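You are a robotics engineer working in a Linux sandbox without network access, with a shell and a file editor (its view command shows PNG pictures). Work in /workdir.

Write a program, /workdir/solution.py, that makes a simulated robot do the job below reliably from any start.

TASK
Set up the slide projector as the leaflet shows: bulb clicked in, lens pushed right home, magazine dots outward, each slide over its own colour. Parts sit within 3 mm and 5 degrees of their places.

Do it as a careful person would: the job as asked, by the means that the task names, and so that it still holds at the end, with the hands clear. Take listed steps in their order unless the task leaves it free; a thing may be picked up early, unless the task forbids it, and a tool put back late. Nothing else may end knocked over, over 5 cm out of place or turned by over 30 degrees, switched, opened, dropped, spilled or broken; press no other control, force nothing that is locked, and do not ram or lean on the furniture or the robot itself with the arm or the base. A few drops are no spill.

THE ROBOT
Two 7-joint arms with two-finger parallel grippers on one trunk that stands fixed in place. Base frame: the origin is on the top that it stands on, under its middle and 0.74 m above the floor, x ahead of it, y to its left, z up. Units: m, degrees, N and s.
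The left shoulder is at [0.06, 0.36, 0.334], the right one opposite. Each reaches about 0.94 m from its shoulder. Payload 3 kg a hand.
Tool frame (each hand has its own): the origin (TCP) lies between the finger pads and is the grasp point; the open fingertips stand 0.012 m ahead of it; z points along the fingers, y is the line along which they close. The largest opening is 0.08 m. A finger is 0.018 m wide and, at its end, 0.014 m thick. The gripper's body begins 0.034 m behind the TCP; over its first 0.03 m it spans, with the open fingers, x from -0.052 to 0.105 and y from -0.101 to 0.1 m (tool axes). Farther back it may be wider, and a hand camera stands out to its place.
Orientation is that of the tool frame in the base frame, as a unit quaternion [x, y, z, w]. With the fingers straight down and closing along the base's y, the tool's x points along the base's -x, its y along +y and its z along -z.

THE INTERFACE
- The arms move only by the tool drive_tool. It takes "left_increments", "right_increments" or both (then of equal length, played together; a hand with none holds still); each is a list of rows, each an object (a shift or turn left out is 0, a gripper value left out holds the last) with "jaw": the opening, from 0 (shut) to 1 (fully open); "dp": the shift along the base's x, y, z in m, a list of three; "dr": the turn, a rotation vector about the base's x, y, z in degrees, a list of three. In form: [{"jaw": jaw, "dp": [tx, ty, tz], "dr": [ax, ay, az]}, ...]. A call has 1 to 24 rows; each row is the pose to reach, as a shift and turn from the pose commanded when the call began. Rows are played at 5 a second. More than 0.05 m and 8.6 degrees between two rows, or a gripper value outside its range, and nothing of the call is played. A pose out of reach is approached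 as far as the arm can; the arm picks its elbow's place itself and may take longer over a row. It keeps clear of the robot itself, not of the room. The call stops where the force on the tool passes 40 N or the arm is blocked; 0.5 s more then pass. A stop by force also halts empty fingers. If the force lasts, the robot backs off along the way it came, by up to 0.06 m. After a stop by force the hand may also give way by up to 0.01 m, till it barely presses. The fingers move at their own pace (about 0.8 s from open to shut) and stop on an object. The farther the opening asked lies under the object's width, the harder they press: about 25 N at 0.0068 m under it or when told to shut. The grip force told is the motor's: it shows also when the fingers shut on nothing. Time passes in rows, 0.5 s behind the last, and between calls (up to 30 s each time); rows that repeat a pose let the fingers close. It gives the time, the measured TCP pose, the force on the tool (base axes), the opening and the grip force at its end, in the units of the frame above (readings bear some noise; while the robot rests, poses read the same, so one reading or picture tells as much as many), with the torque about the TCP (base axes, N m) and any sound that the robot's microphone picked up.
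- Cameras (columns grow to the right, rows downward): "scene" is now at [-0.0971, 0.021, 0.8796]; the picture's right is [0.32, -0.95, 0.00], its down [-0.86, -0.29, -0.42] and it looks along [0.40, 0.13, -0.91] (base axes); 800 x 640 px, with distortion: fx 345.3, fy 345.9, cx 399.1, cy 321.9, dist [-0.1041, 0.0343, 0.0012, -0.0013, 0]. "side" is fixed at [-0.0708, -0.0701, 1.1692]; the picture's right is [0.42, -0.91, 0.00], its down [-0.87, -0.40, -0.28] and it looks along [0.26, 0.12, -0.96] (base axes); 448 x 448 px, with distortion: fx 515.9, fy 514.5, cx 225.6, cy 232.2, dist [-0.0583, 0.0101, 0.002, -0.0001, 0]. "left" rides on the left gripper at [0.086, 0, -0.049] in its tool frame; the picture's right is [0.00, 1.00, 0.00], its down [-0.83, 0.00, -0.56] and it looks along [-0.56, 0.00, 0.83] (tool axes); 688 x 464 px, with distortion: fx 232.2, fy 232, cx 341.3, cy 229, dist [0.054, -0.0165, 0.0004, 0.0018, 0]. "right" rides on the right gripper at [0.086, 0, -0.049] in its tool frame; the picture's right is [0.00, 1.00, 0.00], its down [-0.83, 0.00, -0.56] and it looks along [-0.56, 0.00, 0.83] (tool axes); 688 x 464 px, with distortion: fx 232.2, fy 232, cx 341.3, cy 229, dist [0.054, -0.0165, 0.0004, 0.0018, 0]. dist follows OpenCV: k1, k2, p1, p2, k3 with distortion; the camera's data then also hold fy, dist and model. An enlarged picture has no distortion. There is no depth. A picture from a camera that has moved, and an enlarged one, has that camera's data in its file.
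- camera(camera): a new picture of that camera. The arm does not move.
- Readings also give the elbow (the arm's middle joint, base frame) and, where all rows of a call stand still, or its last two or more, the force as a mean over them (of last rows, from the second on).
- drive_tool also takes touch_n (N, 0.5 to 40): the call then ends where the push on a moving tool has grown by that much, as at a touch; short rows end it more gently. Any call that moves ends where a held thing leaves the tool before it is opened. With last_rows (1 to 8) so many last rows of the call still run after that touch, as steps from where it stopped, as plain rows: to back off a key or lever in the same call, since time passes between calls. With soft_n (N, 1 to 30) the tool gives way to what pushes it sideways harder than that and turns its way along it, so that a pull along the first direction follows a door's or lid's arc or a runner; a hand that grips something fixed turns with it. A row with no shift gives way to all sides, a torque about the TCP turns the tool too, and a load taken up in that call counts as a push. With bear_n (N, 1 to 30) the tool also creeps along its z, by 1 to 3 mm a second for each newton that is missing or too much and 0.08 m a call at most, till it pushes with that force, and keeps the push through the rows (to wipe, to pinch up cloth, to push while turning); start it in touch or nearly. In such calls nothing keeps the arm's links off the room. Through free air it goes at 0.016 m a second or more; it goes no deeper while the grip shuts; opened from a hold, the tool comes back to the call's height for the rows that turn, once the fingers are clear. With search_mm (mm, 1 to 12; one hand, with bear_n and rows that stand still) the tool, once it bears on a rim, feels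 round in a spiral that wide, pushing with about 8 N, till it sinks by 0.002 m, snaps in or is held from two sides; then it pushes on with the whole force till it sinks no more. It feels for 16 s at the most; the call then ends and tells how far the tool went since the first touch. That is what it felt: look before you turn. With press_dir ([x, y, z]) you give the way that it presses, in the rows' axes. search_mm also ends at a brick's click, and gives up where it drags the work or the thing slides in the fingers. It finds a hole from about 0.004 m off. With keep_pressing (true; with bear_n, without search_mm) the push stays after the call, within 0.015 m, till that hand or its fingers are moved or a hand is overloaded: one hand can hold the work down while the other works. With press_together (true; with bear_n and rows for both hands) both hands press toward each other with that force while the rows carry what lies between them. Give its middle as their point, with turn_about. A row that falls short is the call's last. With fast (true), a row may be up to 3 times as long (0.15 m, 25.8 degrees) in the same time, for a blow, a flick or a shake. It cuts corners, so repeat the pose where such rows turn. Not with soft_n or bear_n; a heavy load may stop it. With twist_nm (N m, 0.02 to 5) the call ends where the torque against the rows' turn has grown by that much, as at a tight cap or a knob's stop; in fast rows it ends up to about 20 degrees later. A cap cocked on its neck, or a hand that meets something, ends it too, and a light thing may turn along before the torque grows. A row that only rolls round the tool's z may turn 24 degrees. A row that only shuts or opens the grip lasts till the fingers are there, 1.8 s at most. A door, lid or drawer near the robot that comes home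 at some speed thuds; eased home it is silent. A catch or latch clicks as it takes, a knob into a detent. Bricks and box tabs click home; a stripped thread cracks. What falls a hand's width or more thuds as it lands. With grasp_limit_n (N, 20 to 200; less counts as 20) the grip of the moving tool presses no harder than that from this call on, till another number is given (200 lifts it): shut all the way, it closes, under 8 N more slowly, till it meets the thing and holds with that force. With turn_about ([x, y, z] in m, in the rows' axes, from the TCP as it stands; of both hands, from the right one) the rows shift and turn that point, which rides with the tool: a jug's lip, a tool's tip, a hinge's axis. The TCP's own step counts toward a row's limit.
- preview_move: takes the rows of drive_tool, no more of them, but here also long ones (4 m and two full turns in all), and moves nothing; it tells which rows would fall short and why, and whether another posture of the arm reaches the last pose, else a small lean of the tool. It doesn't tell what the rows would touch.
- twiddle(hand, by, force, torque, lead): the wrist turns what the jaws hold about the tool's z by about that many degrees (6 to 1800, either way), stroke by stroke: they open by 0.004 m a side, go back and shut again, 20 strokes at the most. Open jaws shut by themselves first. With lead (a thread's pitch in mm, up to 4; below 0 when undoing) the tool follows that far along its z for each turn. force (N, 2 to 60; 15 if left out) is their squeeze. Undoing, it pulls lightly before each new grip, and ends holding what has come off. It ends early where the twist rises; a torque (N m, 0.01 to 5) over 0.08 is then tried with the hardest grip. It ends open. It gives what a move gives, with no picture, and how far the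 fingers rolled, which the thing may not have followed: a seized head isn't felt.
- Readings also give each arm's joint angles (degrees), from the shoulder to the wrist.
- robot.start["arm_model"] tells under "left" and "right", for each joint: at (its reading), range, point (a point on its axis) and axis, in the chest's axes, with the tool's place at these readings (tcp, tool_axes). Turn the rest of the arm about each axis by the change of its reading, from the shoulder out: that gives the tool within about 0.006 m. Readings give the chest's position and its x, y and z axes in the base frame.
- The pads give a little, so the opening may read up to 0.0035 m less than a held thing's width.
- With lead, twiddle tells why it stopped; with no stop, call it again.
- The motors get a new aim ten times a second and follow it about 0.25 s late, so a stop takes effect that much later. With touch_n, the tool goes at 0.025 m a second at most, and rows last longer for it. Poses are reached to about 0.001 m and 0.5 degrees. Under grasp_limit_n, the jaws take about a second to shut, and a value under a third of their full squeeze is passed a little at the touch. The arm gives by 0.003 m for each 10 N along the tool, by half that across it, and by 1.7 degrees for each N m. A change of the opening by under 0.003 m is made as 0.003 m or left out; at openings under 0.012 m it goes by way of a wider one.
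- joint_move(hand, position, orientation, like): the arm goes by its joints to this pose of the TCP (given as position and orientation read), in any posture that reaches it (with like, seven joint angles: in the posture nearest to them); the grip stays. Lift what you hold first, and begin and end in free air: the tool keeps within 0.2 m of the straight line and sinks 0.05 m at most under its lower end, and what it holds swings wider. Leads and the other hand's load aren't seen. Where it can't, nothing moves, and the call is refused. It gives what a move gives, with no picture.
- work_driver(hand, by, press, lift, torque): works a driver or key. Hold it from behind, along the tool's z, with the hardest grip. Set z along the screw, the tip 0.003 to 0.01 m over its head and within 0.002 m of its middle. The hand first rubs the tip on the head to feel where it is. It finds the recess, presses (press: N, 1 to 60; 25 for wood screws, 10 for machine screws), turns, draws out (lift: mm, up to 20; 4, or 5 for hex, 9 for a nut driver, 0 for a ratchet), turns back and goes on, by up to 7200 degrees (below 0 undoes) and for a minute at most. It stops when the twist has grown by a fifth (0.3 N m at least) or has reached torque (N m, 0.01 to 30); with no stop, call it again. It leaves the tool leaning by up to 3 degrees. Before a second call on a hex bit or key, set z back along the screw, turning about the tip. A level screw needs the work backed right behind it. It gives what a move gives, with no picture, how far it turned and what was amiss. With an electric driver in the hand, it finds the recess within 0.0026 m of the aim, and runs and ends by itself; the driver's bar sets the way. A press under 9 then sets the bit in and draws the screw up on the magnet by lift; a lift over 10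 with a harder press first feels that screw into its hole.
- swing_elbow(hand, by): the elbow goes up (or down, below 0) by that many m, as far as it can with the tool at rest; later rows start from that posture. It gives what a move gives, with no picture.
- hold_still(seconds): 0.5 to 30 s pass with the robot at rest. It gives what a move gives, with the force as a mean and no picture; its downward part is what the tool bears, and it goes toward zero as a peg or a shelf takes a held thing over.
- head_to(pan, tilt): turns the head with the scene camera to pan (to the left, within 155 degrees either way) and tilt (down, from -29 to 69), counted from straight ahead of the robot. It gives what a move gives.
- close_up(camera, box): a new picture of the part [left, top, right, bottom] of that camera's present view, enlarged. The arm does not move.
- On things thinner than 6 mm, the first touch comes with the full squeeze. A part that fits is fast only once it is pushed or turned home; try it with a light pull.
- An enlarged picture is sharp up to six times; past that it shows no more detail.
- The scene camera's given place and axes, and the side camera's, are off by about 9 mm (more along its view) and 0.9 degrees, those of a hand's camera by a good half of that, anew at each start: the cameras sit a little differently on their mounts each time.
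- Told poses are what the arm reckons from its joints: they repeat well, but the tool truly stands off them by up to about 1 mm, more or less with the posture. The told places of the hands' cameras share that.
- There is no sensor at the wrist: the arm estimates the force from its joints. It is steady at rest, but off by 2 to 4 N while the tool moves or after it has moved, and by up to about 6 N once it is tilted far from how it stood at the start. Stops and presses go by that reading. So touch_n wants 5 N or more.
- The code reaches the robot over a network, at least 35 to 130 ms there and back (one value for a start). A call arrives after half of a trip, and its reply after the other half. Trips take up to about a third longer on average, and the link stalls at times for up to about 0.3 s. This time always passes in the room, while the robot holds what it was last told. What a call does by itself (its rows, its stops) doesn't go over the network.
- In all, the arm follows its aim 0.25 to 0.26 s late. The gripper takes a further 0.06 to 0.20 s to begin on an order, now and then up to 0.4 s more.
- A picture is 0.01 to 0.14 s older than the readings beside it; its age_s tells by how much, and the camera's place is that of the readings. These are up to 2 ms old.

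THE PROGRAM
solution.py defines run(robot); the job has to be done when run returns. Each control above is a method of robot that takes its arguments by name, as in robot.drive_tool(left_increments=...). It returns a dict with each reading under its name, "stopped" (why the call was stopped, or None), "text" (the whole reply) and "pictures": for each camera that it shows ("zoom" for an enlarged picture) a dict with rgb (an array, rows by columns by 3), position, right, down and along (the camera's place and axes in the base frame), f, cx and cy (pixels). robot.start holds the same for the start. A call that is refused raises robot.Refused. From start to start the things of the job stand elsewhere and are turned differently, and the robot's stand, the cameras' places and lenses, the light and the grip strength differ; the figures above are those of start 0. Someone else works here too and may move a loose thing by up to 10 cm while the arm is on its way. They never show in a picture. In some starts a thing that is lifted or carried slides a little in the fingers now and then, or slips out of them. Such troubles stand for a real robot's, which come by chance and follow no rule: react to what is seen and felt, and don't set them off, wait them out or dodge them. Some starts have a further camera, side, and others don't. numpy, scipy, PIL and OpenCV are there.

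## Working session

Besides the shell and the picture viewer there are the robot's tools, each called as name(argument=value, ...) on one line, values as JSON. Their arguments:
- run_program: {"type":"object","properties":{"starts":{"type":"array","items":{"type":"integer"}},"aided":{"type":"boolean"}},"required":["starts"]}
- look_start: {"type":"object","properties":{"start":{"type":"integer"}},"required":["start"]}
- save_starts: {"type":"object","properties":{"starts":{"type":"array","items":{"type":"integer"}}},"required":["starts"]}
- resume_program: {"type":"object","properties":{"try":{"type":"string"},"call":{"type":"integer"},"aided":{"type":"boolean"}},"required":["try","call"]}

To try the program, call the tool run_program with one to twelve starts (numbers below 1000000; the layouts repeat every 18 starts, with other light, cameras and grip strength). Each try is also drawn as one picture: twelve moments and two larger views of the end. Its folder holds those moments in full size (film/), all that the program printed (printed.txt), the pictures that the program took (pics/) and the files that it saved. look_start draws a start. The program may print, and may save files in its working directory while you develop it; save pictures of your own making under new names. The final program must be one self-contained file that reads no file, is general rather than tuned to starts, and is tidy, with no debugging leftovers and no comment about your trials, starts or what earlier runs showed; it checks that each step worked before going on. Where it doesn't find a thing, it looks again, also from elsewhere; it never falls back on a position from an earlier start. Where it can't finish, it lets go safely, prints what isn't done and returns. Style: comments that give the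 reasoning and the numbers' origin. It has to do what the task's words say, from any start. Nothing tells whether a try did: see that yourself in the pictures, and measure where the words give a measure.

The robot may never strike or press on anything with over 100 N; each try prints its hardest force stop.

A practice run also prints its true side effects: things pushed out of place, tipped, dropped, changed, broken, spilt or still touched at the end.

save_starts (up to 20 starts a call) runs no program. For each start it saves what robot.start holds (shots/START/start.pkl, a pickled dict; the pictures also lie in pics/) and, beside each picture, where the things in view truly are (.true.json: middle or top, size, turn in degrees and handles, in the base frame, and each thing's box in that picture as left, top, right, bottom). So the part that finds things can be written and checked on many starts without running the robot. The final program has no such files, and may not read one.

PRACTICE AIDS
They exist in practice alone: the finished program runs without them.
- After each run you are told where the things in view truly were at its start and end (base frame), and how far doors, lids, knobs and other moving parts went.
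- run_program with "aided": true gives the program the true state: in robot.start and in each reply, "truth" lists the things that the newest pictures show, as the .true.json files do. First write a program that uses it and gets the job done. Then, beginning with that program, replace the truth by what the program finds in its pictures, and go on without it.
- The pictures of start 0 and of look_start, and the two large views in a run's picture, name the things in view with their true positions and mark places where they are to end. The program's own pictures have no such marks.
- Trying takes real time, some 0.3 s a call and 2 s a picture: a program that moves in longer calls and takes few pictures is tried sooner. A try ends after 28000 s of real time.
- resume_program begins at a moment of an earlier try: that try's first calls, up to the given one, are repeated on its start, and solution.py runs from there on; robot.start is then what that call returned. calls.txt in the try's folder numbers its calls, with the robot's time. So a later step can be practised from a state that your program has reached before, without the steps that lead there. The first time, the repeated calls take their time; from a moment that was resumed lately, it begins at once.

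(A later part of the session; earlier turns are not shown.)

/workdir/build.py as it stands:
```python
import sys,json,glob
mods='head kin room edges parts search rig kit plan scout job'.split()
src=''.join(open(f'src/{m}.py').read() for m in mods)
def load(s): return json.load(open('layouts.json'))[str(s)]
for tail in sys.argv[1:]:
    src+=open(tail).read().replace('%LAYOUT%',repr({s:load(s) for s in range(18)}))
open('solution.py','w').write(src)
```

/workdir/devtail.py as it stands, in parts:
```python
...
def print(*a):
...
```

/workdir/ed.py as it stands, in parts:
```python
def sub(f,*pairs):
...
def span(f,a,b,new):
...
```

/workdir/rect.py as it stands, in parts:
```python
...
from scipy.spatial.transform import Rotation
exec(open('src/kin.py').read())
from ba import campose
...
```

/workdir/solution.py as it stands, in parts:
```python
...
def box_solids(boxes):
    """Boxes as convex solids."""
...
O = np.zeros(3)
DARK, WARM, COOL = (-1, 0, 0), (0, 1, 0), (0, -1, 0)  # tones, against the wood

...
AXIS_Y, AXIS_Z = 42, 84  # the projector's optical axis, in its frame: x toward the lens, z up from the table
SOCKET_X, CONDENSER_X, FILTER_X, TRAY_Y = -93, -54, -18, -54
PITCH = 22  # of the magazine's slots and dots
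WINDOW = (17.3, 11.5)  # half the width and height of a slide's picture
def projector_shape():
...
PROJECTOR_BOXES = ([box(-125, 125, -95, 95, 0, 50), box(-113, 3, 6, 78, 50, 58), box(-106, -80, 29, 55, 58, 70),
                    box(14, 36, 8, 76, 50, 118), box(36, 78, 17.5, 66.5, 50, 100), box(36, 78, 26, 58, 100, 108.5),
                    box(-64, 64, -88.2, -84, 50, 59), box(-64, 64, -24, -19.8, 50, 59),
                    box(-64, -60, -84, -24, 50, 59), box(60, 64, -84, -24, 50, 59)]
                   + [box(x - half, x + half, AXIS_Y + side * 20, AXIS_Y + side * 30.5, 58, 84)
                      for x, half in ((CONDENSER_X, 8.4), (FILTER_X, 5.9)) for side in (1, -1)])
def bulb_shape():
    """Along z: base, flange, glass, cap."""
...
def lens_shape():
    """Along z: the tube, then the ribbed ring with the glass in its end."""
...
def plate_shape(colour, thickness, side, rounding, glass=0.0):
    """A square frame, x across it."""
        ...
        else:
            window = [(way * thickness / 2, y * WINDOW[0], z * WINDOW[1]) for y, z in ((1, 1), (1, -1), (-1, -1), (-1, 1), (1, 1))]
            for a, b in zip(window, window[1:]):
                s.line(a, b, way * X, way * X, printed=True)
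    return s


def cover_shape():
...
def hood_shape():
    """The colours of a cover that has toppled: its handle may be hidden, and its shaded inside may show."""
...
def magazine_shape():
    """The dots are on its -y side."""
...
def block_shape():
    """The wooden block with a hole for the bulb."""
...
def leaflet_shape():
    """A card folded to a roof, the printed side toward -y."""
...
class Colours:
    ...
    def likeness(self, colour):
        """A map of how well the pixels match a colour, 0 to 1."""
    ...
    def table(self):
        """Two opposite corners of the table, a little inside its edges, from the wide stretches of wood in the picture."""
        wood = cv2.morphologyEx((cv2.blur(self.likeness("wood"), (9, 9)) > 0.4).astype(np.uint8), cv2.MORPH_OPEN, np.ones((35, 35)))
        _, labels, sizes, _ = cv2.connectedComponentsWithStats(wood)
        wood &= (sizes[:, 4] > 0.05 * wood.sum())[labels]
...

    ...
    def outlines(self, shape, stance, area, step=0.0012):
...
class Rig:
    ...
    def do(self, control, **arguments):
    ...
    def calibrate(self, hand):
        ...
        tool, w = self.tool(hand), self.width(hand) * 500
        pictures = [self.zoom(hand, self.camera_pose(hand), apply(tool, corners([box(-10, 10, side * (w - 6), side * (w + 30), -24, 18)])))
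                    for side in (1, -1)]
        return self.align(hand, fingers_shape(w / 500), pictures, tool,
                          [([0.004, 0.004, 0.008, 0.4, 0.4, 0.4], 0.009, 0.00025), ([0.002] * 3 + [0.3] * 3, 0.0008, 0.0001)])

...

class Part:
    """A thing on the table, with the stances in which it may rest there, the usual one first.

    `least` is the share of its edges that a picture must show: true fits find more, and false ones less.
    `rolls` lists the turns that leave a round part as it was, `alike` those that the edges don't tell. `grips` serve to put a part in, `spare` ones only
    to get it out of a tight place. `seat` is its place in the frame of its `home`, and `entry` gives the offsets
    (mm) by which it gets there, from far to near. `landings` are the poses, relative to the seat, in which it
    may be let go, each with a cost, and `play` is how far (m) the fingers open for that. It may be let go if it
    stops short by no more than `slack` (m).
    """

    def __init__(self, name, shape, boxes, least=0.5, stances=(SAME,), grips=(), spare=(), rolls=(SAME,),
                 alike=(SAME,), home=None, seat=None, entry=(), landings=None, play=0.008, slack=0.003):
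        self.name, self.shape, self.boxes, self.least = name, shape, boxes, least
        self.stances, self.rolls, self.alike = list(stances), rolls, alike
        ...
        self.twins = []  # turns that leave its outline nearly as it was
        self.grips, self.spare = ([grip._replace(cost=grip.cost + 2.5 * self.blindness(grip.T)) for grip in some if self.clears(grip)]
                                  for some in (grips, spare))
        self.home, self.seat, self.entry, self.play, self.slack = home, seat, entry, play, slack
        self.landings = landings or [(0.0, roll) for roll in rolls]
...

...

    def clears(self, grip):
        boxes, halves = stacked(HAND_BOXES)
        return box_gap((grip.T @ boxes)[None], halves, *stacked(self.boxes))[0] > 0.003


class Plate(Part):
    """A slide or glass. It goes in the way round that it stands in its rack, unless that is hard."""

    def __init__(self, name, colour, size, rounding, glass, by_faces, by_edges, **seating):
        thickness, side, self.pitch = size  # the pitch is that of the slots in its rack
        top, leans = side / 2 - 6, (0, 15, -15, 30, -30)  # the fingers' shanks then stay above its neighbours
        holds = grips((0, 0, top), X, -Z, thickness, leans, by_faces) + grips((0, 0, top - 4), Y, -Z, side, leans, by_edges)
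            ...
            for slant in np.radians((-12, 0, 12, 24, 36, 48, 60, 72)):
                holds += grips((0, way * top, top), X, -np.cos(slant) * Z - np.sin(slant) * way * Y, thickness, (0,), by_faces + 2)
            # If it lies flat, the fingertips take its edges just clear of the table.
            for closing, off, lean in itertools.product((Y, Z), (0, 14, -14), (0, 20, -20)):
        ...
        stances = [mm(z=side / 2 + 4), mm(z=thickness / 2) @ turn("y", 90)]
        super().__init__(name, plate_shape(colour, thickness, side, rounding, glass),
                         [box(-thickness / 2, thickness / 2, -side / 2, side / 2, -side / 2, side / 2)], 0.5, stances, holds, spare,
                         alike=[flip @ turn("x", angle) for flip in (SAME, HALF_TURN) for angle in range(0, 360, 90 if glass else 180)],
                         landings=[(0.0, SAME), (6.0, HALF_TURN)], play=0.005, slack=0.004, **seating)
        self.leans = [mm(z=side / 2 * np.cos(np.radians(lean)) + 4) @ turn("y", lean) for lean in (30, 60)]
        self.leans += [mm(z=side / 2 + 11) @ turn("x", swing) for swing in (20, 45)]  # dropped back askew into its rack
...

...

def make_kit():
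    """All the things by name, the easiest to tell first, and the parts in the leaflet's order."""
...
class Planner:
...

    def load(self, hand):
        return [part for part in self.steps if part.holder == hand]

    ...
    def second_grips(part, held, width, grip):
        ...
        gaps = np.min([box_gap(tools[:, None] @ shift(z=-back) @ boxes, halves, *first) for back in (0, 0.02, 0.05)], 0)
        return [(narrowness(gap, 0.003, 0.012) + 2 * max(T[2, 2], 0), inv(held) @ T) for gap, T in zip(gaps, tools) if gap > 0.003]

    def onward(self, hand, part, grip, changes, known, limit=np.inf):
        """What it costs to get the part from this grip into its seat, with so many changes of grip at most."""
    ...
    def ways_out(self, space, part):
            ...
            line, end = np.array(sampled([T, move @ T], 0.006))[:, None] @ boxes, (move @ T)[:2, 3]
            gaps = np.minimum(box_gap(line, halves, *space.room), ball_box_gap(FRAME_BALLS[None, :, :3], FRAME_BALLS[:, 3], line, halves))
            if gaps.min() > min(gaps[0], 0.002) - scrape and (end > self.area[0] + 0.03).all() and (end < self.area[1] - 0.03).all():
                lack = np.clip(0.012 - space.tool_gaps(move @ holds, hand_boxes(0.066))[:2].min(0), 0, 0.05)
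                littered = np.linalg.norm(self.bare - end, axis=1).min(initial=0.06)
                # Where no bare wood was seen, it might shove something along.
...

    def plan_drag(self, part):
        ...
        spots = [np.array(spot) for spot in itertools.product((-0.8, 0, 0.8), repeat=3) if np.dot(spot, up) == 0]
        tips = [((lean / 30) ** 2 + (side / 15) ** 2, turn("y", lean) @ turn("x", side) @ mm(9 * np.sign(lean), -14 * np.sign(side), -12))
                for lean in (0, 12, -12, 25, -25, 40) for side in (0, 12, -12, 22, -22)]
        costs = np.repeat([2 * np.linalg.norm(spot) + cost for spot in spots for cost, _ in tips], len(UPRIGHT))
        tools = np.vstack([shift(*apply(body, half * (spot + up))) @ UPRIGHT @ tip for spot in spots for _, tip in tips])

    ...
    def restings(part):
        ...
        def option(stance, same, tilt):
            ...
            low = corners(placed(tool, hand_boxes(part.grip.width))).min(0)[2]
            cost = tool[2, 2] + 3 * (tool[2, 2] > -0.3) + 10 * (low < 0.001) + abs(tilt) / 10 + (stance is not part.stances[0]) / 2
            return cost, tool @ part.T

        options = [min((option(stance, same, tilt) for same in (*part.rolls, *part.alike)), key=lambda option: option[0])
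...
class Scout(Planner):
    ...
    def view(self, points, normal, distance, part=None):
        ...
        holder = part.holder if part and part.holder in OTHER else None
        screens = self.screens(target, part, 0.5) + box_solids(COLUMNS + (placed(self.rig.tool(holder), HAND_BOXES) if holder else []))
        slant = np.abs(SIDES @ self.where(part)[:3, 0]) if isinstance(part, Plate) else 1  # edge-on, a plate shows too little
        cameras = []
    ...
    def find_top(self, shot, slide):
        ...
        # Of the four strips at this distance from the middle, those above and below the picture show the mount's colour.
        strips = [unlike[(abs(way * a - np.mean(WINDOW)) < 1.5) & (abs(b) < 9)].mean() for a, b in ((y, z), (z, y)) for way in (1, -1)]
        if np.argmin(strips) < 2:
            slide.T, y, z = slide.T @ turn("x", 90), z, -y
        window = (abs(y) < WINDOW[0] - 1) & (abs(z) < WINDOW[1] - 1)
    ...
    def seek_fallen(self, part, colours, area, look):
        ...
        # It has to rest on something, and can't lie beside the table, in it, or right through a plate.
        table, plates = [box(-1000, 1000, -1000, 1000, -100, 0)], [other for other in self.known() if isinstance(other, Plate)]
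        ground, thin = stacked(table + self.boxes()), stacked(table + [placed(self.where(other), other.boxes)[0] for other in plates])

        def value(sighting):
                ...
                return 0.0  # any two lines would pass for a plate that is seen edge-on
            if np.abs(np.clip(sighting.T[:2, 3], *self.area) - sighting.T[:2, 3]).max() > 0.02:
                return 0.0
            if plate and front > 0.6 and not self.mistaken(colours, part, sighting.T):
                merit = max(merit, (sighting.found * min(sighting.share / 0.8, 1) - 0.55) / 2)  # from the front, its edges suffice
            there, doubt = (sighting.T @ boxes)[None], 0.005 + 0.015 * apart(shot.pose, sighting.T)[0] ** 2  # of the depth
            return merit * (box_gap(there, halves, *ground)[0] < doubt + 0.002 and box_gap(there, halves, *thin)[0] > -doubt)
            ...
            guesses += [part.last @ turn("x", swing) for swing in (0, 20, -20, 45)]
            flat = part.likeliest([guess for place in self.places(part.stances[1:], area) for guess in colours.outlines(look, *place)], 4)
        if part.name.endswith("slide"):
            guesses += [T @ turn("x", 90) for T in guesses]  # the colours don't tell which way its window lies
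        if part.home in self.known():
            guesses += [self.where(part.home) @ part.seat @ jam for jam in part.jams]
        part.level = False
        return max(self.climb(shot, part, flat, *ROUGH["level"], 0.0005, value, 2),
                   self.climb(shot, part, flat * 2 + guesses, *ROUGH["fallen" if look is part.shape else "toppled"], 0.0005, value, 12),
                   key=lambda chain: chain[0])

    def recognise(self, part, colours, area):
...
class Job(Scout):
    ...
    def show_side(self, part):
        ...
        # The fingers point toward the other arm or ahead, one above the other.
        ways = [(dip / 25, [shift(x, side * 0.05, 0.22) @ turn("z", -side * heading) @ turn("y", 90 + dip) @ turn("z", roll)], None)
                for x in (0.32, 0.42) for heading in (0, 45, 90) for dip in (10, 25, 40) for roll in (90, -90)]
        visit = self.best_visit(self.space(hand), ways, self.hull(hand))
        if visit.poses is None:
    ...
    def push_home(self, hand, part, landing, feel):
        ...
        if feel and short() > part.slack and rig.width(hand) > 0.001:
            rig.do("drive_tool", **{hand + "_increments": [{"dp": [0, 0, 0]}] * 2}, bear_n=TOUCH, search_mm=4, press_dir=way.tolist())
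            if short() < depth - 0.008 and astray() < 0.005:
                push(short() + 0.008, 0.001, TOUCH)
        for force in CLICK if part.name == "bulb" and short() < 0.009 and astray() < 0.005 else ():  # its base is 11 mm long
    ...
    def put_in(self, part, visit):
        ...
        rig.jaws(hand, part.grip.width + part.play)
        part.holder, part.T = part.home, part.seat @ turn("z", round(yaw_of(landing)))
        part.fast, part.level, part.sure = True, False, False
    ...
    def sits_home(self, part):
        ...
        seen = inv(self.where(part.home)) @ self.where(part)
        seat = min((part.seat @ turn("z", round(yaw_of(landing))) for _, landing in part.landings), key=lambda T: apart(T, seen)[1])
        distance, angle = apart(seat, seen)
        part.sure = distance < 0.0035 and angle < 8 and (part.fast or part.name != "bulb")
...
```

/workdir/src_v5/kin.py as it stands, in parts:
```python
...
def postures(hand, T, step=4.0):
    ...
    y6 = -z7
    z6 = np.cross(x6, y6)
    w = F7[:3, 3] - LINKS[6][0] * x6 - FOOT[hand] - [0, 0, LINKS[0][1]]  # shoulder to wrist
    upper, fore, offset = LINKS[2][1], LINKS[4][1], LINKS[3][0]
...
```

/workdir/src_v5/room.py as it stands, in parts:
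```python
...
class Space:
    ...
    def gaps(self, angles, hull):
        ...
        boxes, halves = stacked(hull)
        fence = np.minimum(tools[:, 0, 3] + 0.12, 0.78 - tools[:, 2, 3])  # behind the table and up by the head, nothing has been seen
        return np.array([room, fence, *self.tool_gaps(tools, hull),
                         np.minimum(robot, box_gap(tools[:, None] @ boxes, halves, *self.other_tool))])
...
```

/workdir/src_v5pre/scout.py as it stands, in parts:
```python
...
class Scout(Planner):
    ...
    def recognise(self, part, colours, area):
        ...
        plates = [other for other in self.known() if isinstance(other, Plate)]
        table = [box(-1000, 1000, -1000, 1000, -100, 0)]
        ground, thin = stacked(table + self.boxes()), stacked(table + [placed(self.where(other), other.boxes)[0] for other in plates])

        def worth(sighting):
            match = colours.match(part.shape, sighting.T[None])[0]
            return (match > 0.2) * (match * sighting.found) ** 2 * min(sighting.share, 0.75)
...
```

```bash
cd /workdir; rm -rf src_v6pre; cp -r src src_v6pre; cp solution.py /tmp/before.py; cat > e9.py <<'E'
from ed import *
s=open('src/kin.py').read().replace("    z6 = np.cross(x6, y6)\n",""); open('src/kin.py','w').write(s)
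open('src/head.py','w').write('''"""Sets up the slide projector: bulb, condenser, heat filter, cover, lens, magazine, and then the five slides.

The head's camera finds the things by their colours, and a hand's camera then fits an edge model to each before
it is taken, while it is held, and once it is in. Hands, grips and postures are chosen by what they cost among
boxes that stand for the things; a part goes from hand to hand, or by way of the table, if no one grip will do.
Every contact is made under a force limit. When a step fails, the job looks at everything anew and goes on from
what it finds.

Lengths are in m, angles in degrees and poses are 4 x 4 matrices; only the sizes of things are written in mm.
"""
import itertools
import re
from collections import namedtuple

import cv2
import numpy as np
from scipy import ndimage
from scipy.spatial import ConvexHull
from scipy.spatial.transform import Rotation

CHANCE = np.random.default_rng(0)  # for searches that are to go another way when they are repeated


''')
sub('parts',('DARK, WARM, COOL = (-1, 0, 0), (0, 1, 0), (0, -1, 0)','DARK, COOL = (-1, 0, 0), (0, -1, 0)'),
('''            window = [(way * thickness / 2, y * WINDOW[0], z * WINDOW[1]) for y, z in ((1, 1), (1, -1), (-1, -1), (-1, 1), (1, 1))]
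''','''            window = [(way * thickness / 2, y * WINDOW[0], z * WINDOW[1])
                      for y, z in ((1, 1), (1, -1), (-1, -1), (-1, 1), (1, 1))]
'''))
sub('job',
('''        ways = [(dip / 25, [shift(x, side * 0.05, 0.22) @ turn("z", -side * heading) @ turn("y", 90 + dip) @ turn("z", roll)], None)
                for x in (0.32, 0.42) for heading in (0, 45, 90) for dip in (10, 25, 40) for roll in (90, -90)]
''','''        ways = [(dip / 25, [shift(x, side * 0.05, 0.22) @ turn("z", yaw) @ turn("y", 90 + dip) @ turn("z", roll)], None)
                for x in (0.32, 0.42) for yaw in (0, -45 * side, -90 * side) for dip in (10, 25, 40) for roll in (90, -90)]
'''),
('''            rig.do("drive_tool", **{hand + "_increments": [{"dp": [0, 0, 0]}] * 2}, bear_n=TOUCH, search_mm=4, press_dir=way.tolist())
''','''            rig.do("drive_tool", **{hand + "_increments": [{"dp": [0, 0, 0]}] * 2},
                   bear_n=TOUCH, search_mm=4, press_dir=way.tolist())
'''),
('''        seat = min((part.seat @ turn("z", round(yaw_of(landing))) for _, landing in part.landings), key=lambda T: apart(T, seen)[1])
''','''        seat = min((part.seated(landing) for _, landing in part.landings), key=lambda T: apart(T, seen)[1])
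'''),
('part.holder, part.T = part.home, part.seat @ turn("z", round(yaw_of(landing)))','part.holder, part.T = part.home, part.seated(landing)'))
span('kit','class Part:','        self.name, self.shape','''class Part:
    """A thing on the table, with the stances in which it may rest there, the usual one first.

    `least` is the share of its edges that a picture must show: true fits find more, and false ones less.
    `rolls` lists the turns that leave a round part as it was, `alike` those that the edges don't tell.
    `grips` serve to put a part in, `spare` ones only to get it out of a tight place.
    `seat` is its place in the frame of its `home`, and `entry` gives the offsets (mm) by which it gets there.
    `landings` are the poses, relative to the seat, in which it may be let go, each with a cost, and `play` is how
    far (m) the fingers open for that. It may be let go if it stops short by no more than `slack` (m).
    """

    def __init__(self, name, shape, boxes, least=0.5, stances=(SAME,), grips=(), spare=(), rolls=(SAME,),
                 alike=(SAME,), home=None, seat=None, entry=(), landings=None, play=0.008, slack=0.003):
''')
sub('kit',
('''        self.grips, self.spare = ([grip._replace(cost=grip.cost + 2.5 * self.blindness(grip.T)) for grip in some if self.clears(grip)]
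                                  for some in (grips, spare))
''','''        self.grips, self.spare = self.usable(grips), self.usable(spare)
'''),
('''    def clears(self, grip):
        boxes, halves = stacked(HAND_BOXES)
        return box_gap((grip.T @ boxes)[None], halves, *stacked(self.boxes))[0] > 0.003
''','''    def usable(self, grips):
        """Those grips in which the hand's body stays clear of it. They cost more if its camera then sees little."""
        boxes, halves = stacked(HAND_BOXES)
        return [grip._replace(cost=grip.cost + 2.5 * self.blindness(grip.T)) for grip in grips
                if box_gap((grip.T @ boxes)[None], halves, *stacked(self.boxes))[0] > 0.003]

    def seated(self, landing):
        """Its pose in its home after this landing; the seat keeps the way round and takes out the lean."""
        return self.seat @ turn("z", round(yaw_of(landing)))
'''),
('''                holds += grips((0, way * top, top), X, -np.cos(slant) * Z - np.sin(slant) * way * Y, thickness, (0,), by_faces + 2)
''','''                approach = -np.cos(slant) * Z - np.sin(slant) * way * Y
                holds += grips((0, way * top, top), X, approach, thickness, (0,), by_faces + 2)
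'''),
('''        super().__init__(name, plate_shape(colour, thickness, side, rounding, glass),
                         [box(-thickness / 2, thickness / 2, -side / 2, side / 2, -side / 2, side / 2)], 0.5, stances, holds, spare,
                         alike=[flip @ turn("x", angle) for flip in (SAME, HALF_TURN) for angle in range(0, 360, 90 if glass else 180)],
                         landings=[(0.0, SAME), (6.0, HALF_TURN)], play=0.005, slack=0.004, **seating)
''','''        boxes = [box(-thickness / 2, thickness / 2, -side / 2, side / 2, -side / 2, side / 2)]
        alike = [flip @ turn("x", angle) for flip in (SAME, HALF_TURN) for angle in range(0, 360, 90 if glass else 180)]
        super().__init__(name, plate_shape(colour, thickness, side, rounding, glass), boxes, 0.5, stances, holds, spare,
                         alike=alike, landings=[(0.0, SAME), (6.0, HALF_TURN)], play=0.005, slack=0.004, **seating)
'''))
span('kit','def make_kit():',None,'''def make_bulb(projector):
    """It lies on the table and has to stand in the socket, so the fingers come from its top or across its glass."""
    holds = (grips((0, 0, 14), Y, -Z, 28) + grips((2, 0, 5), Y, -X, 28, (0, 12, -12, 25, -25, 45, -45), 1)
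             + grips((4, 0, 12), Y, -X, 28, (52, -52), 2))
    spare = [grip for z, width, cost in ((16, 28, 3), (-5, 28, 3), (-17, 25, 5))
             for grip in grips((3, 0, z), Y, -X, width, STEEP, cost)]
    spare += [grip for x in (0, 5, -5) for grip in grips(O, Z, -X, 57, (0,), 3, (x, 5))]  # by its two ends
    return Part("bulb", bulb_shape(), [box(-14, 14, -14, 14, -17.6, 28.5), box(-8, 8, -8, 8, -28.5, -17.6)], 0.42,
                [mm(z=14) @ turn("y", -90), mm(z=36.6)], holds, spare, rolls=ROUND_ABOUT,
                home=projector, seat=mm(SOCKET_X, AXIS_Y, 87.3), entry=[(0, 0, 45), (0, 0, 16)])


def make_cover(projector):
    """It is held by its handle, or by a wall if it has toppled. Both its ends have the port for the light."""
    holds = (grips((0, 0, 89), Y, -Z, 14) + grips((0, 0, 92), Y, -Z, 14, (15, -15, 30, -30), 0.5)
             + grips((0, 0, 89), X, -Z, 50, (0,), 1.5))
    spare = grips((0, 0, 92), X, -Z, 50, (15, -15, 30, -30), 3)
    for way in (1, -1):
        spare += grips((0, way * 38.5, 7), Y, Z, 3, (0, 25, -25), 5)
        spare += grips((way * 60.5, 0, 7), X, Z, 3, (0, 25, -25, 45, -45), 6)
        spare += grips((0, way * 2, 90), X, unit((0, -2 * way, -1)), 50, (0,), 4)
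    cover = Part("cover", cover_shape(), [box(-62, 62, -40, 40, 0, 78), box(-25, 25, -7, 7, 78, 96)], 0.5,
                 [SAME, mm(z=40) @ turn("x", 90), mm(z=62) @ turn("y", 90)], holds, spare, alike=(SAME, HALF_TURN),
                 home=projector, seat=mm(-55, AXIS_Y, 50), entry=[(0, 0, 90), (0, 0, 74)],
                 landings=[(0.0, SAME), (0.0, HALF_TURN)])
    cover.leans = [mm(z=87.5) @ turn("x", 151)]  # upside down, it tips over on its handle
    cover.looks.append(hood_shape())
    cover.twins = [mm(z=39) @ turn("x", angle) @ mm(z=-39) for angle in (90, 180, 270)]
    return cover


def make_lens(projector):
    """It is held by its thick end, since the 40 mm of the thin one go into the barrel."""
    lens = Part("lens", lens_shape(), [box(-18, 18, -18, 18, -36, 4), box(-23, 23, -23, 23, 4, 36)], 0.46,
                [mm(z=23) @ turn("y", -90)], grips((2, 0, 21), Y, -X, 46, (0, 15, -15, 30, -30, 45, -45)),
                grips((2, 0, -15), Y, -X, 36, STEEP, 3) + grips((2, 0, 0), Z, -X, 72, (0,), 4), rolls=ROUND_ABOUT,
                home=projector, seat=mm(74, AXIS_Y, AXIS_Z) @ turn("y", 90), entry=[(48, 0, 45), (48, 0, 0), (44, 0, 0)])
    lens.leans = [mm(z=36), mm(z=36) @ turn("x", 180)]
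    return lens


def make_magazine(projector):
    """The cover stands in the way of the hand's body, so the magazine lands on its outer edge, leaning outward."""
    holds = grips((33, 0, 24), Y, -Z, 58, (0, 10, -10)) + grips((-25, 0, 22), Y, -Z, 58, (0, 25, -25), 3)
    spare = [grip for x in (0, 30, -30) for grip in grips((x, 0, 20), Y, -Z, 58, (0, 20, -20, 40, -40), 3)]
    spare += [grip._replace(T=turn("x", lean) @ mm(0, 24 * np.sin(np.radians(lean))) @ grip.T)
              for lean in (8, -8) for x in (33, -33) for grip in grips((x, 0, 24), Y, -Z, 58, (0,), 6)]
    for x in (22, -22):  # if it lies upside down or on a side
        spare += grips((x, 0, 8), Y, Z, 58, (0, 20, -20), 6)
        spare += grips((x, 19, 14), Z, -Y, 28, (0, 20, -20), 6) + grips((x, -19, 14), Z, Y, 28, (0, 20, -20), 6)
    magazine = Part("magazine", magazine_shape(), [box(-59, 59, -29, 29, 0, 28)], 0.4,
                    [SAME, mm(z=28) @ turn("x", 180), mm(z=29) @ turn("x", 90), mm(z=59) @ turn("y", 90)], holds, spare,
                    alike=(SAME, HALF_TURN), home=projector, seat=mm(0, TRAY_Y, 50), entry=[(0, 0, 60), (0, 0, 15)],
                    landings=[(lean / 8, mm(0, -28.6) @ turn("x", lean) @ mm(0, 29)) for lean in (7, 9, 11)], play=0.009)
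    magazine.jams += [mm(0, way * 7, 5.5) @ turn("x", way * 11) for way in (1, -1)]  # with one side on the tray's rim
    return magazine


def make_kit():
    """All the things by name, the easiest to tell first, and the parts in the leaflet's order."""
    projector = Part("projector", projector_shape(), PROJECTOR_BOXES, 0.33)
    bulb, cover, lens, magazine = (make(projector) for make in (make_bulb, make_cover, make_lens, make_magazine))
    condenser, heat_filter = (
        Plate(name, colour, (thickness, 52, 44), rounding=0.8, glass=20, by_faces=2, by_edges=0,
              home=projector, seat=mm(x, AXIS_Y, AXIS_Z), entry=[(0, 0, 68), (0, 0, 31)])
        for name, colour, thickness, x in (("condenser", "grey", 10, CONDENSER_X), ("heat filter", "jade", 5, FILTER_X)))
    red, white, blue, yellow, green = slides = [
        Plate(colour + " slide", colour, (3, 50, 36), rounding=1, glass=0, by_faces=0, by_edges=6,
              home=magazine, seat=mm(PITCH * (k - 2), 0, 29), entry=[(0, 0, 70), (0, 0, 29)])
        for k, colour in enumerate(COLOURS)]
    slope = np.degrees(np.arctan2(265, 148.5))
    leaflet = Part("leaflet", leaflet_shape(), placed(mm(0, -96.5) @ turn("x", slope), [box(-210, 210, 0, 304, -25, 3)])
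                   + [box(-210, 210, -40, 100, 0, 95), box(-210, 210, 10, 100, 0, 190), box(-210, 210, 45, 100, 0, 268)])
    block = Part("lamp block", block_shape(), [box(-30, 30, -30, 30, 0, 19)])
    things = [leaflet, projector, cover, magazine, lens, red, blue, yellow, green, heat_filter, white, condenser, bulb, block]
    return {part.name: part for part in things}, [bulb, condenser, heat_filter, cover, lens, magazine, *slides]
''')
sub('kit',('''    """A slide or glass. It goes in the way round that it stands in its rack, unless that is hard."""
''','''    """A slide or glass. It goes in the way round that it stands in its rack, unless that is hard.

    `glass` is the radius of its glass, if it has one; `by_faces` and `by_edges` are the costs of those grips.
    """
'''))
sub('plan',
('''        return [(narrowness(gap, 0.003, 0.012) + 2 * max(T[2, 2], 0), inv(held) @ T) for gap, T in zip(gaps, tools) if gap > 0.003]
''','''        return [(narrowness(gap, 0.003, 0.012) + 2 * max(T[2, 2], 0), inv(held) @ T)
                for gap, T in zip(gaps, tools) if gap > 0.003]
'''),
('''            gaps = np.minimum(box_gap(line, halves, *space.room), ball_box_gap(FRAME_BALLS[None, :, :3], FRAME_BALLS[:, 3], line, halves))
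            if gaps.min() > min(gaps[0], 0.002) - scrape and (end > self.area[0] + 0.03).all() and (end < self.area[1] - 0.03).all():
''','''            gaps = np.minimum(box_gap(line, halves, *space.room),
                              ball_box_gap(FRAME_BALLS[None, :, :3], FRAME_BALLS[:, 3], line, halves))
            if gaps.min() > min(gaps[0], 0.002) - scrape and self.inset(end) > 0.03:
'''),
('''    def load(self, hand):
''','''    def inset(self, place):
        """How far within the table's edges a place lies."""
        return min(*(place[:2] - self.area[0]), *(self.area[1] - place[:2]))

    def load(self, hand):
'''),
('''        tips = [((lean / 30) ** 2 + (side / 15) ** 2, turn("y", lean) @ turn("x", side) @ mm(9 * np.sign(lean), -14 * np.sign(side), -12))
''','''        tips = [((lean / 30) ** 2 + (side / 15) ** 2,
                 turn("y", lean) @ turn("x", side) @ mm(9 * np.sign(lean), -14 * np.sign(side), -12))
'''),
('''            cost = tool[2, 2] + 3 * (tool[2, 2] > -0.3) + 10 * (low < 0.001) + abs(tilt) / 10 + (stance is not part.stances[0]) / 2
            return cost, tool @ part.T
''','''            cost = tool[2, 2] + 3 * (tool[2, 2] > -0.3) + 10 * (low < 0.001) + abs(tilt) / 10
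            return cost + (stance is not part.stances[0]) / 2, tool @ part.T
'''))
sub('rig',
('''        pictures = [self.zoom(hand, self.camera_pose(hand), apply(tool, corners([box(-10, 10, side * (w - 6), side * (w + 30), -24, 18)])))
                    for side in (1, -1)]
''','''        fingers = [corners(placed(tool, [box(-10, 10, side * (w - 6), side * (w + 30), -24, 18)])) for side in (1, -1)]
        pictures = [self.zoom(hand, self.camera_pose(hand), finger) for finger in fingers]
'''))
sub('room',
('''        fence = np.minimum(tools[:, 0, 3] + 0.12, 0.78 - tools[:, 2, 3])  # behind the table and up by the head, nothing has been seen
''','''        # Behind the table and up by the head, nothing has been seen.
        fence = np.minimum(tools[:, 0, 3] + 0.12, 0.78 - tools[:, 2, 3])
'''))
sub('scout',
('''        screens = self.screens(target, part, 0.5) + box_solids(COLUMNS + (placed(self.rig.tool(holder), HAND_BOXES) if holder else []))
''','''        robot = COLUMNS + (placed(self.rig.tool(holder), HAND_BOXES) if holder else [])
        screens = self.screens(target, part, 0.5) + box_solids(robot)
'''),
('''        strips = [unlike[(abs(way * a - np.mean(WINDOW)) < 1.5) & (abs(b) < 9)].mean() for a, b in ((y, z), (z, y)) for way in (1, -1)]
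''','''        strips = [unlike[(abs(way * a - np.mean(WINDOW)) < 1.5) & (abs(b) < 9)].mean()
                  for a, b in ((y, z), (z, y)) for way in (1, -1)]
'''),
('''        table, plates = [box(-1000, 1000, -1000, 1000, -100, 0)], [other for other in self.known() if isinstance(other, Plate)]
        ground, thin = stacked(table + self.boxes()), stacked(table + [placed(self.where(other), other.boxes)[0] for other in plates])
''','''        table = [box(-1000, 1000, -1000, 1000, -100, 0)]
        plates = [other for other in self.known() if isinstance(other, Plate)]
        ground = stacked(table + self.boxes())
        thin = stacked(table + [placed(self.where(other), other.boxes)[0] for other in plates])
'''),
('''            if np.abs(np.clip(sighting.T[:2, 3], *self.area) - sighting.T[:2, 3]).max() > 0.02:
''','''            if self.inset(sighting.T[:3, 3]) < -0.02:
'''),
('''                merit = max(merit, (sighting.found * min(sighting.share / 0.8, 1) - 0.55) / 2)  # from the front, its edges suffice
''','''                # From the front, its edges suffice.
                merit = max(merit, (sighting.found * min(sighting.share / 0.8, 1) - 0.55) / 2)
'''),
('''            flat = part.likeliest([guess for place in self.places(part.stances[1:], area) for guess in colours.outlines(look, *place)], 4)
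''','''            flat = part.likeliest([guess for place in self.places(part.stances[1:], area)
                                   for guess in colours.outlines(look, *place)], 4)
'''),
('''        part.level = False
        return max(self.climb(shot, part, flat, *ROUGH["level"], 0.0005, value, 2),
                   self.climb(shot, part, flat * 2 + guesses, *ROUGH["fallen" if look is part.shape else "toppled"], 0.0005, value, 12),
                   key=lambda chain: chain[0])
''','''        part.level, rough = False, ROUGH["fallen" if look is part.shape else "toppled"]
        return max(self.climb(shot, part, flat, *ROUGH["level"], 0.0005, value, 2),
                   self.climb(shot, part, flat * 2 + guesses, *rough, 0.0005, value, 12), key=lambda chain: chain[0])
'''))
sub('search',
('''        wood = cv2.morphologyEx((cv2.blur(self.likeness("wood"), (9, 9)) > 0.4).astype(np.uint8), cv2.MORPH_OPEN, np.ones((35, 35)))
''','''        wood = (cv2.blur(self.likeness("wood"), (9, 9)) > 0.4).astype(np.uint8)
        wood = cv2.morphologyEx(wood, cv2.MORPH_OPEN, np.ones((35, 35)))
'''))
E
python3 e9.py; python3 build.py; awk 'length>130 {print FILENAME": "FNR": "length}' src/*.py; python3 - <<'E'
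import numpy as np
A={};B={}
exec(open('/tmp/before.py').read(),A); exec(open('/workdir/solution.py').read(),B)
a,_=A['make_kit'](); b,_=B['make_kit']()
def eq(x,y):
    if type(x).__name__ in('Part','Plate'): return x.name==y.name
    if type(x).__name__=='Shape': return np.allclose(np.vstack(x.rows),np.vstack(y.rows)) if x.rows else True
    if isinstance(x,(list,tuple)): return len(x)==len(y) and all(eq(p,q) for p,q in zip(x,y))
    if isinstance(x,np.ndarray): return np.allclose(x,y)
    return x==y
print(list(a)==list(b),[(n,k) for n in a for k in vars(a[n]) if not eq(vars(a[n])[k],vars(b[n])[k])])
E
sed -n 60,153p src/kin.py; sed -n 1,50p src/room.py
```

```text
True []
    return np.degrees(np.arctan2(T[1, 0], T[0, 0]))


# ---------------------------------------------------------------- the arms' kinematics
# Link table (a, d, alpha in degrees; Craig's convention), as the axes of arm_model give it.
LINKS = [(0, 0.334, 0), (0, 0, -90), (0, 0.316, 90), (0.0825, 0, 90), (-0.0825, 0.384, -90), (0, 0, 90),
         (0.088, 0, 90)]
TOOL_LENGTH = 0.207  # from the sixth axis to the TCP, along the seventh
ANGLE_ZERO = np.array([0, 0, 0, 0, 0, 180, 0.0])
ANGLE_SIGN = {"right": np.array([1, 1, 1, -1, 1, -1, 1.0]), "left": np.array([-1, 1, -1, -1, -1, -1, -1.0])}
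LOW = np.array([-164, -99, -164, 6, -164, -33, -209.0])
HIGH = np.array([164, 99, 164, 174, 164, 179, 119.0])
FOOT = {"left": np.array([0.06, 0.36, 0.0]), "right": np.array([0.06, -0.36, 0.0])}
OTHER = {"left": "right", "right": "left"}
FLANGE = shift(z=TOOL_LENGTH) @ turn("z", 180)


def link_frames(hand, angles):
    """Frames of the seven links and of the tool, (n, 8, 4, 4), for n rows of joint readings."""
    q = np.radians(np.atleast_2d(angles) * ANGLE_SIGN[hand] + ANGLE_ZERO)
    out = np.zeros((len(q), 8, 4, 4))
    T = pose(FOOT[hand])
    for i, (a, d, alpha) in enumerate(LINKS):
        c, s = np.cos(q[:, i]), np.sin(q[:, i])
        ca, sa = np.cos(np.radians(alpha)), np.sin(np.radians(alpha))
        A = np.zeros((len(q), 4, 4))
        A[:, 0, 0], A[:, 0, 1], A[:, 0, 3] = c, -s, a
        A[:, 1, 0], A[:, 1, 1], A[:, 1, 2], A[:, 1, 3] = s * ca, c * ca, -sa, -sa * d
        A[:, 2, 0], A[:, 2, 1], A[:, 2, 2], A[:, 2, 3] = s * sa, c * sa, ca, ca * d
        A[:, 3, 3] = 1
        T = out[:, i] = T @ A
    out[:, 7] = T @ FLANGE
    return out


def tool_pose(hand, angles):
    return link_frames(hand, angles)[0, 7]


def postures(hand, T, step=4.0):
    """All joint readings that put the tool at T, in closed form for a grid of the last joint's angle."""
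    a7 = np.arange(LOW[6] + 1, HIGH[6], step)
    q7 = np.radians(a7 * ANGLE_SIGN[hand][6])
    F7 = T @ inv(FLANGE)
    z7 = F7[:3, 2]
    x6 = np.outer(np.cos(q7), F7[:3, 0]) - np.outer(np.sin(q7), F7[:3, 1])
    y6 = -z7
    w = F7[:3, 3] - LINKS[6][0] * x6 - FOOT[hand] - [0, 0, LINKS[0][1]]  # shoulder to wrist
    upper, fore, offset = LINKS[2][1], LINKS[4][1], LINKS[3][0]
    l1, l2 = np.hypot(upper, offset), np.hypot(fore, offset)
    reach = np.linalg.norm(w, axis=1)
    with np.errstate(invalid="ignore", divide="ignore"):
        inner = np.arccos((l1 ** 2 + l2 ** 2 - reach ** 2) / (2 * l1 * l2))
        q4 = inner - np.pi - np.arctan2(offset, upper) - np.arctan2(offset, fore)
        # The wrist seen from the shoulder, in the fourth link's plane: along its x and along the forearm.
        wx = -offset + offset * np.cos(q4) + upper * np.sin(q4)
        wy = fore - offset * np.sin(q4) + upper * np.cos(q4)
        u, v = (w * x6).sum(1), w @ y6
        phase, swing = np.arctan2(u, v), np.arccos(wy / np.hypot(u, v))
        found = []
        for branch in (1, -1):
            q6 = (phase + branch * swing + np.pi / 2) % (2 * np.pi) - np.pi / 2
            z5 = np.sin(q6)[:, None] * x6 + np.cos(q6)[:, None] * y6
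            x5 = np.cos(q6)[:, None] * x6 - np.sin(q6)[:, None] * y6
            x4 = (w - wy[:, None] * z5) / wx[:, None]
            z4 = np.cross(x4, z5)
            q5 = np.arctan2(-(x5 * z4).sum(1), (x5 * x4).sum(1))
            x3 = np.cos(q4)[:, None] * x4 - np.sin(q4)[:, None] * z5
            z3 = np.sin(q4)[:, None] * x4 + np.cos(q4)[:, None] * z5
            for side in (1, -1):
                q2 = side * np.arccos(np.clip(z3[:, 2], -1, 1))
                q1 = np.arctan2(side * z3[:, 1], side * z3[:, 0])
                z2 = np.stack([-np.sin(q1), np.cos(q1), 0 * q1], 1)
                q3 = np.arctan2((x3 * z2).sum(1), (x3 * np.cross(z2, z3)).sum(1))
                q = np.degrees(np.stack([q1, q2, q3, q4, q5, q6, q7], 1))
                found.append((q - ANGLE_ZERO) * ANGLE_SIGN[hand])
        found = np.vstack(found)
        return found[((found > LOW) & (found < HIGH)).all(1)]


def follow(hand, angles, T):
    """Where the least joint motion takes each posture when the tool goes to T; NaN where it doesn't get there."""
    angles = np.array(angles, float, ndmin=2)
    for _ in range(7):
        F = link_frames(hand, angles)
        axes, tool = F[:, :7, :3, 2] * ANGLE_SIGN[hand][:, None], F[:, 7]
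        J = np.concatenate([np.cross(axes, tool[:, None, :3, 3] - F[:, :7, :3, 3]), axes], -1)
        error = np.hstack([T[:3, 3] - tool[:, :3, 3],
                           Rotation.from_matrix(T[:3, :3] @ tool[:, :3, :3].transpose(0, 2, 1)).as_rotvec()])
        step = J @ np.linalg.solve(J.transpose(0, 2, 1) @ J + 1e-5 * np.eye(6), error[..., None])
        angles += np.clip(np.degrees(step[..., 0]), -20, 20)
    angles[np.abs(error).max(1) > 0.001] = np.nan
    return angles


# ---------------------------------------------------------------- what may collide
def box(x0, x1, y0, y1, z0, z1):
    """A box from its limits in mm, as (pose, half sizes in m)."""
    low, high = np.array([x0, y0, z0]) / 1000, np.array([x1, y1, z1]) / 1000
    return pose((low + high) / 2), np.abs(high - low) / 2


def placed(T, boxes):
    return [(T @ B, half) for B, half in boxes]


def stacked(boxes):
    return np.array([B for B, _ in boxes]), np.array([half for _, half in boxes])


def chain(*balls):
    """Balls (x, y, z, radius in mm) strung 35 mm apart at most along the given ones."""
    balls = np.array(balls, float)
    out = [balls[:1]]
    for a, b in zip(balls, balls[1:]):
        n = int(np.ceil(np.linalg.norm(b[:3] - a[:3]) / 35))
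        out.append(a + np.arange(1, n + 1)[:, None] / n * (b - a))
    return np.vstack(out) / 1000


# The arm's hull, link by link in the frames of link_frames, measured in pictures of the arm.
LINK_BALLS = [chain((0, 0, -170, 58), (0, -25, -85, 60), (0, -72, 0, 60), (0, -5, 0, 58)),
              chain((0, 0, 72, 60), (0, -85, 25, 60), (0, -170, 0, 58)),
              chain((0, 0, -115, 58), (10, 10, -60, 60), (82, 55, 0, 58), (82, 0, 0, 56)),
              chain((0, 0, 55, 58), (-72, 60, 10, 60), (-82, 110, 0, 58)),
              chain((0, 0, -245, 58), (0, 12, -195, 58), (0, 72, -130, 36), (0, 88, -60, 36), (0, 76, 0, 54)),
              chain((0, 0, 5, 54), (88, 28, 0, 54), (88, -15, 0, 48)),
              chain((0, 0, 72, 47))]
BALLS = np.vstack(LINK_BALLS)
BALL_LINK = np.concatenate([np.full(len(b), i) for i, b in enumerate(LINK_BALLS)])
# What stands still of the robot: the arms' feet, and the head's pole with its plate.
FRAME_BALLS = np.vstack([chain((0, 0, 0, 72), (0, 0, 50, 66), (0, 0, 141, 56)) + np.append(foot, 0) for foot in FOOT.values()]
                        + [chain((0, 0, 15, 58)), chain((-12, 0, 100, 28), (-150, 0, 950, 34))])
FOOT_BOXES = [box(-154, 0, -66, 66, 0, 14), box(-130, 10, -64, 64, 0, 75), box(-110, 0, -48, 48, 0, 110)] + [
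    part for side in (1, -1) for part in placed(turn("z", side * 11), [box(-125, 20, 0, side * 93.5, 0, 14),
                                                                        box(0, 32, 0, side * 82, 0, 14)])]
FRAME_BOXES = [part for foot in FOOT.values() for part in placed(pose(foot), FOOT_BOXES)] + [box(-130, 72, -30, 30, 40, 105)]
# The arms' own control keeps a hand, but not its fingers, out of a column about each foot, as preview_move tells.
# The hand's body and rear block have to stay 12 mm farther out than its camera. The columns are set 5 mm too
# slim here, since narrow ways are avoided anyway and the control itself is asked before each approach.
KEEP_OUT = np.vstack([chain((65, 354, 30, 82), (65, 354, 190, 82)), chain((65, -360, 30, 88), (65, -360, 190, 88))])
# Body, rear block, camera, its bracket and the wrist's handle, in the tool frame.
HAND_BOXES = [box(-22, 22, -102, 102, -112, -34), box(-53, -22, -46, 46, -86, -44), box(72, 106, -15, 15, -82, -41),
```

```bash
cd /workdir && ls && python3 build.py && wc solution.py && python3 -c "import ast;ast.parse(open('solution.py').read())" && head -60 solution.py
```

```text
a.py
az.json
ba.py
build.py
cache
dev.py
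devtail.py
dropper.py
dump.py
dv.py
e1.py
e2.py
e3.py
e4.py
e5.py
e6.py
e7.py
e8.py
e9.py
ed.py
ends.pkl
ex.py
feet_med.pkl
footdata.pkl
good_v4.py
layouts.json
lg.sh
m.jpg
m_fing.py
m_parts.py
m_proj.pkl
m_proj.py
m_proj2.pkl
m_proj2.py
measure.py
mkdrop.sh
mkres.py
mont.py
mounts.pkl
o1.txt
o2.txt
old_job.txt
pics
probe.py
rect.py
runs
s1
s2
scene_true.pkl
shots
show.py
solution.py
src
src_v1
src_v2
src_v3
src_v4
src_v5
src_v5pre
src_v6pre
st5.py
start0
stats.py
summ.py
sv.py
t10.py
t11.py
t12.py
t13.py
t14.py
t15.py
t16.py
t17.py
t18.py
t19.py
t2.py
t20.py
t21.py
t22.py
t23.py
t24.py
t25.py
t26.py
t27.py
t28.py
t29.py
t3.py
t30.py
t31.py
t32.py
t33.py
t34.py
t35.py
t36.py
t37.py
t38.py
t39.py
t4.py
t40.py
t41.py
t42.py
t43.py
t44.py
t45.py
t46.py
t47.py
t48.py
t49.py
t5.py
t50.py
t51.py
t52.py
t52.txt
t53.py
t54.py
t55.py
t56.py
t57.py
t6.py
t60.py
t61.py
t62.py
t63.py
t64.py
t65.py
t66.py
t67.py
t68.py
t69.py
t7.py
t70.py
t71.py
t72.py
t73.py
t74.py
t75.py
t76.py
t77.py
t8.py
t9.py
t_kin.py
t_plan.py
topview.py
v
x1.py
x10.py
x2.py
x3.py
x4.py
x5.py
x6.py
x7.py
x8.py
x9.py
  2731  20002 152181 solution.py
"""Sets up the slide projector: bulb, condenser, heat filter, cover, lens, magazine, and then the five slides.

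The head's camera finds the things by their colours, and a hand's camera then fits an edge model to each before
it is taken, while it is held, and once it is in. Hands, grips and postures are chosen by what they cost among
boxes that stand for the things; a part goes from hand to hand, or by way of the table, if no one grip will do.
Every contact is made under a force limit. When a step fails, the job looks at everything anew and goes on from
what it finds.

Lengths are in m, angles in degrees and poses are 4 x 4 matrices; only the sizes of things are written in mm.
"""
import itertools
import re
from collections import namedtuple

import cv2
import numpy as np
from scipy import ndimage
from scipy.spatial import ConvexHull
from scipy.spatial.transform import Rotation

CHANCE = np.random.default_rng(0)  # for searches that are to go another way when they are repeated


# ---------------------------------------------------------------- small geometry
SIGNS = np.array(list(itertools.product((-1, 1), repeat=3)))  # the corners of a cube
SAME = np.eye(4)


def unit(v):
    v = np.asarray(v, float)
    return v / np.linalg.norm(v, axis=-1, keepdims=True)


def pose(p=(0, 0, 0), rot=None):
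    """A 4 x 4 pose from a place and a rotation matrix."""
    T = np.eye(4)
    T[:3, 3] = p
    if rot is not None:
        T[:3, :3] = rot
    return T


def turn(axis, degrees):
    """A pose that only turns about x, y or z."""
    return pose(rot=Rotation.from_euler(axis, degrees, degrees=True).as_matrix())


def shift(x=0.0, y=0.0, z=0.0):
    return pose((x, y, z))


def twist(v):
    """The pose for a shift v[:3] and a rotation vector v[3:] (radians)."""
    return pose(v[:3], Rotation.from_rotvec(v[3:]).as_matrix())


def inv(T):
    return pose(-T[:3, :3].T @ T[:3, 3], T[:3, :3].T)
```

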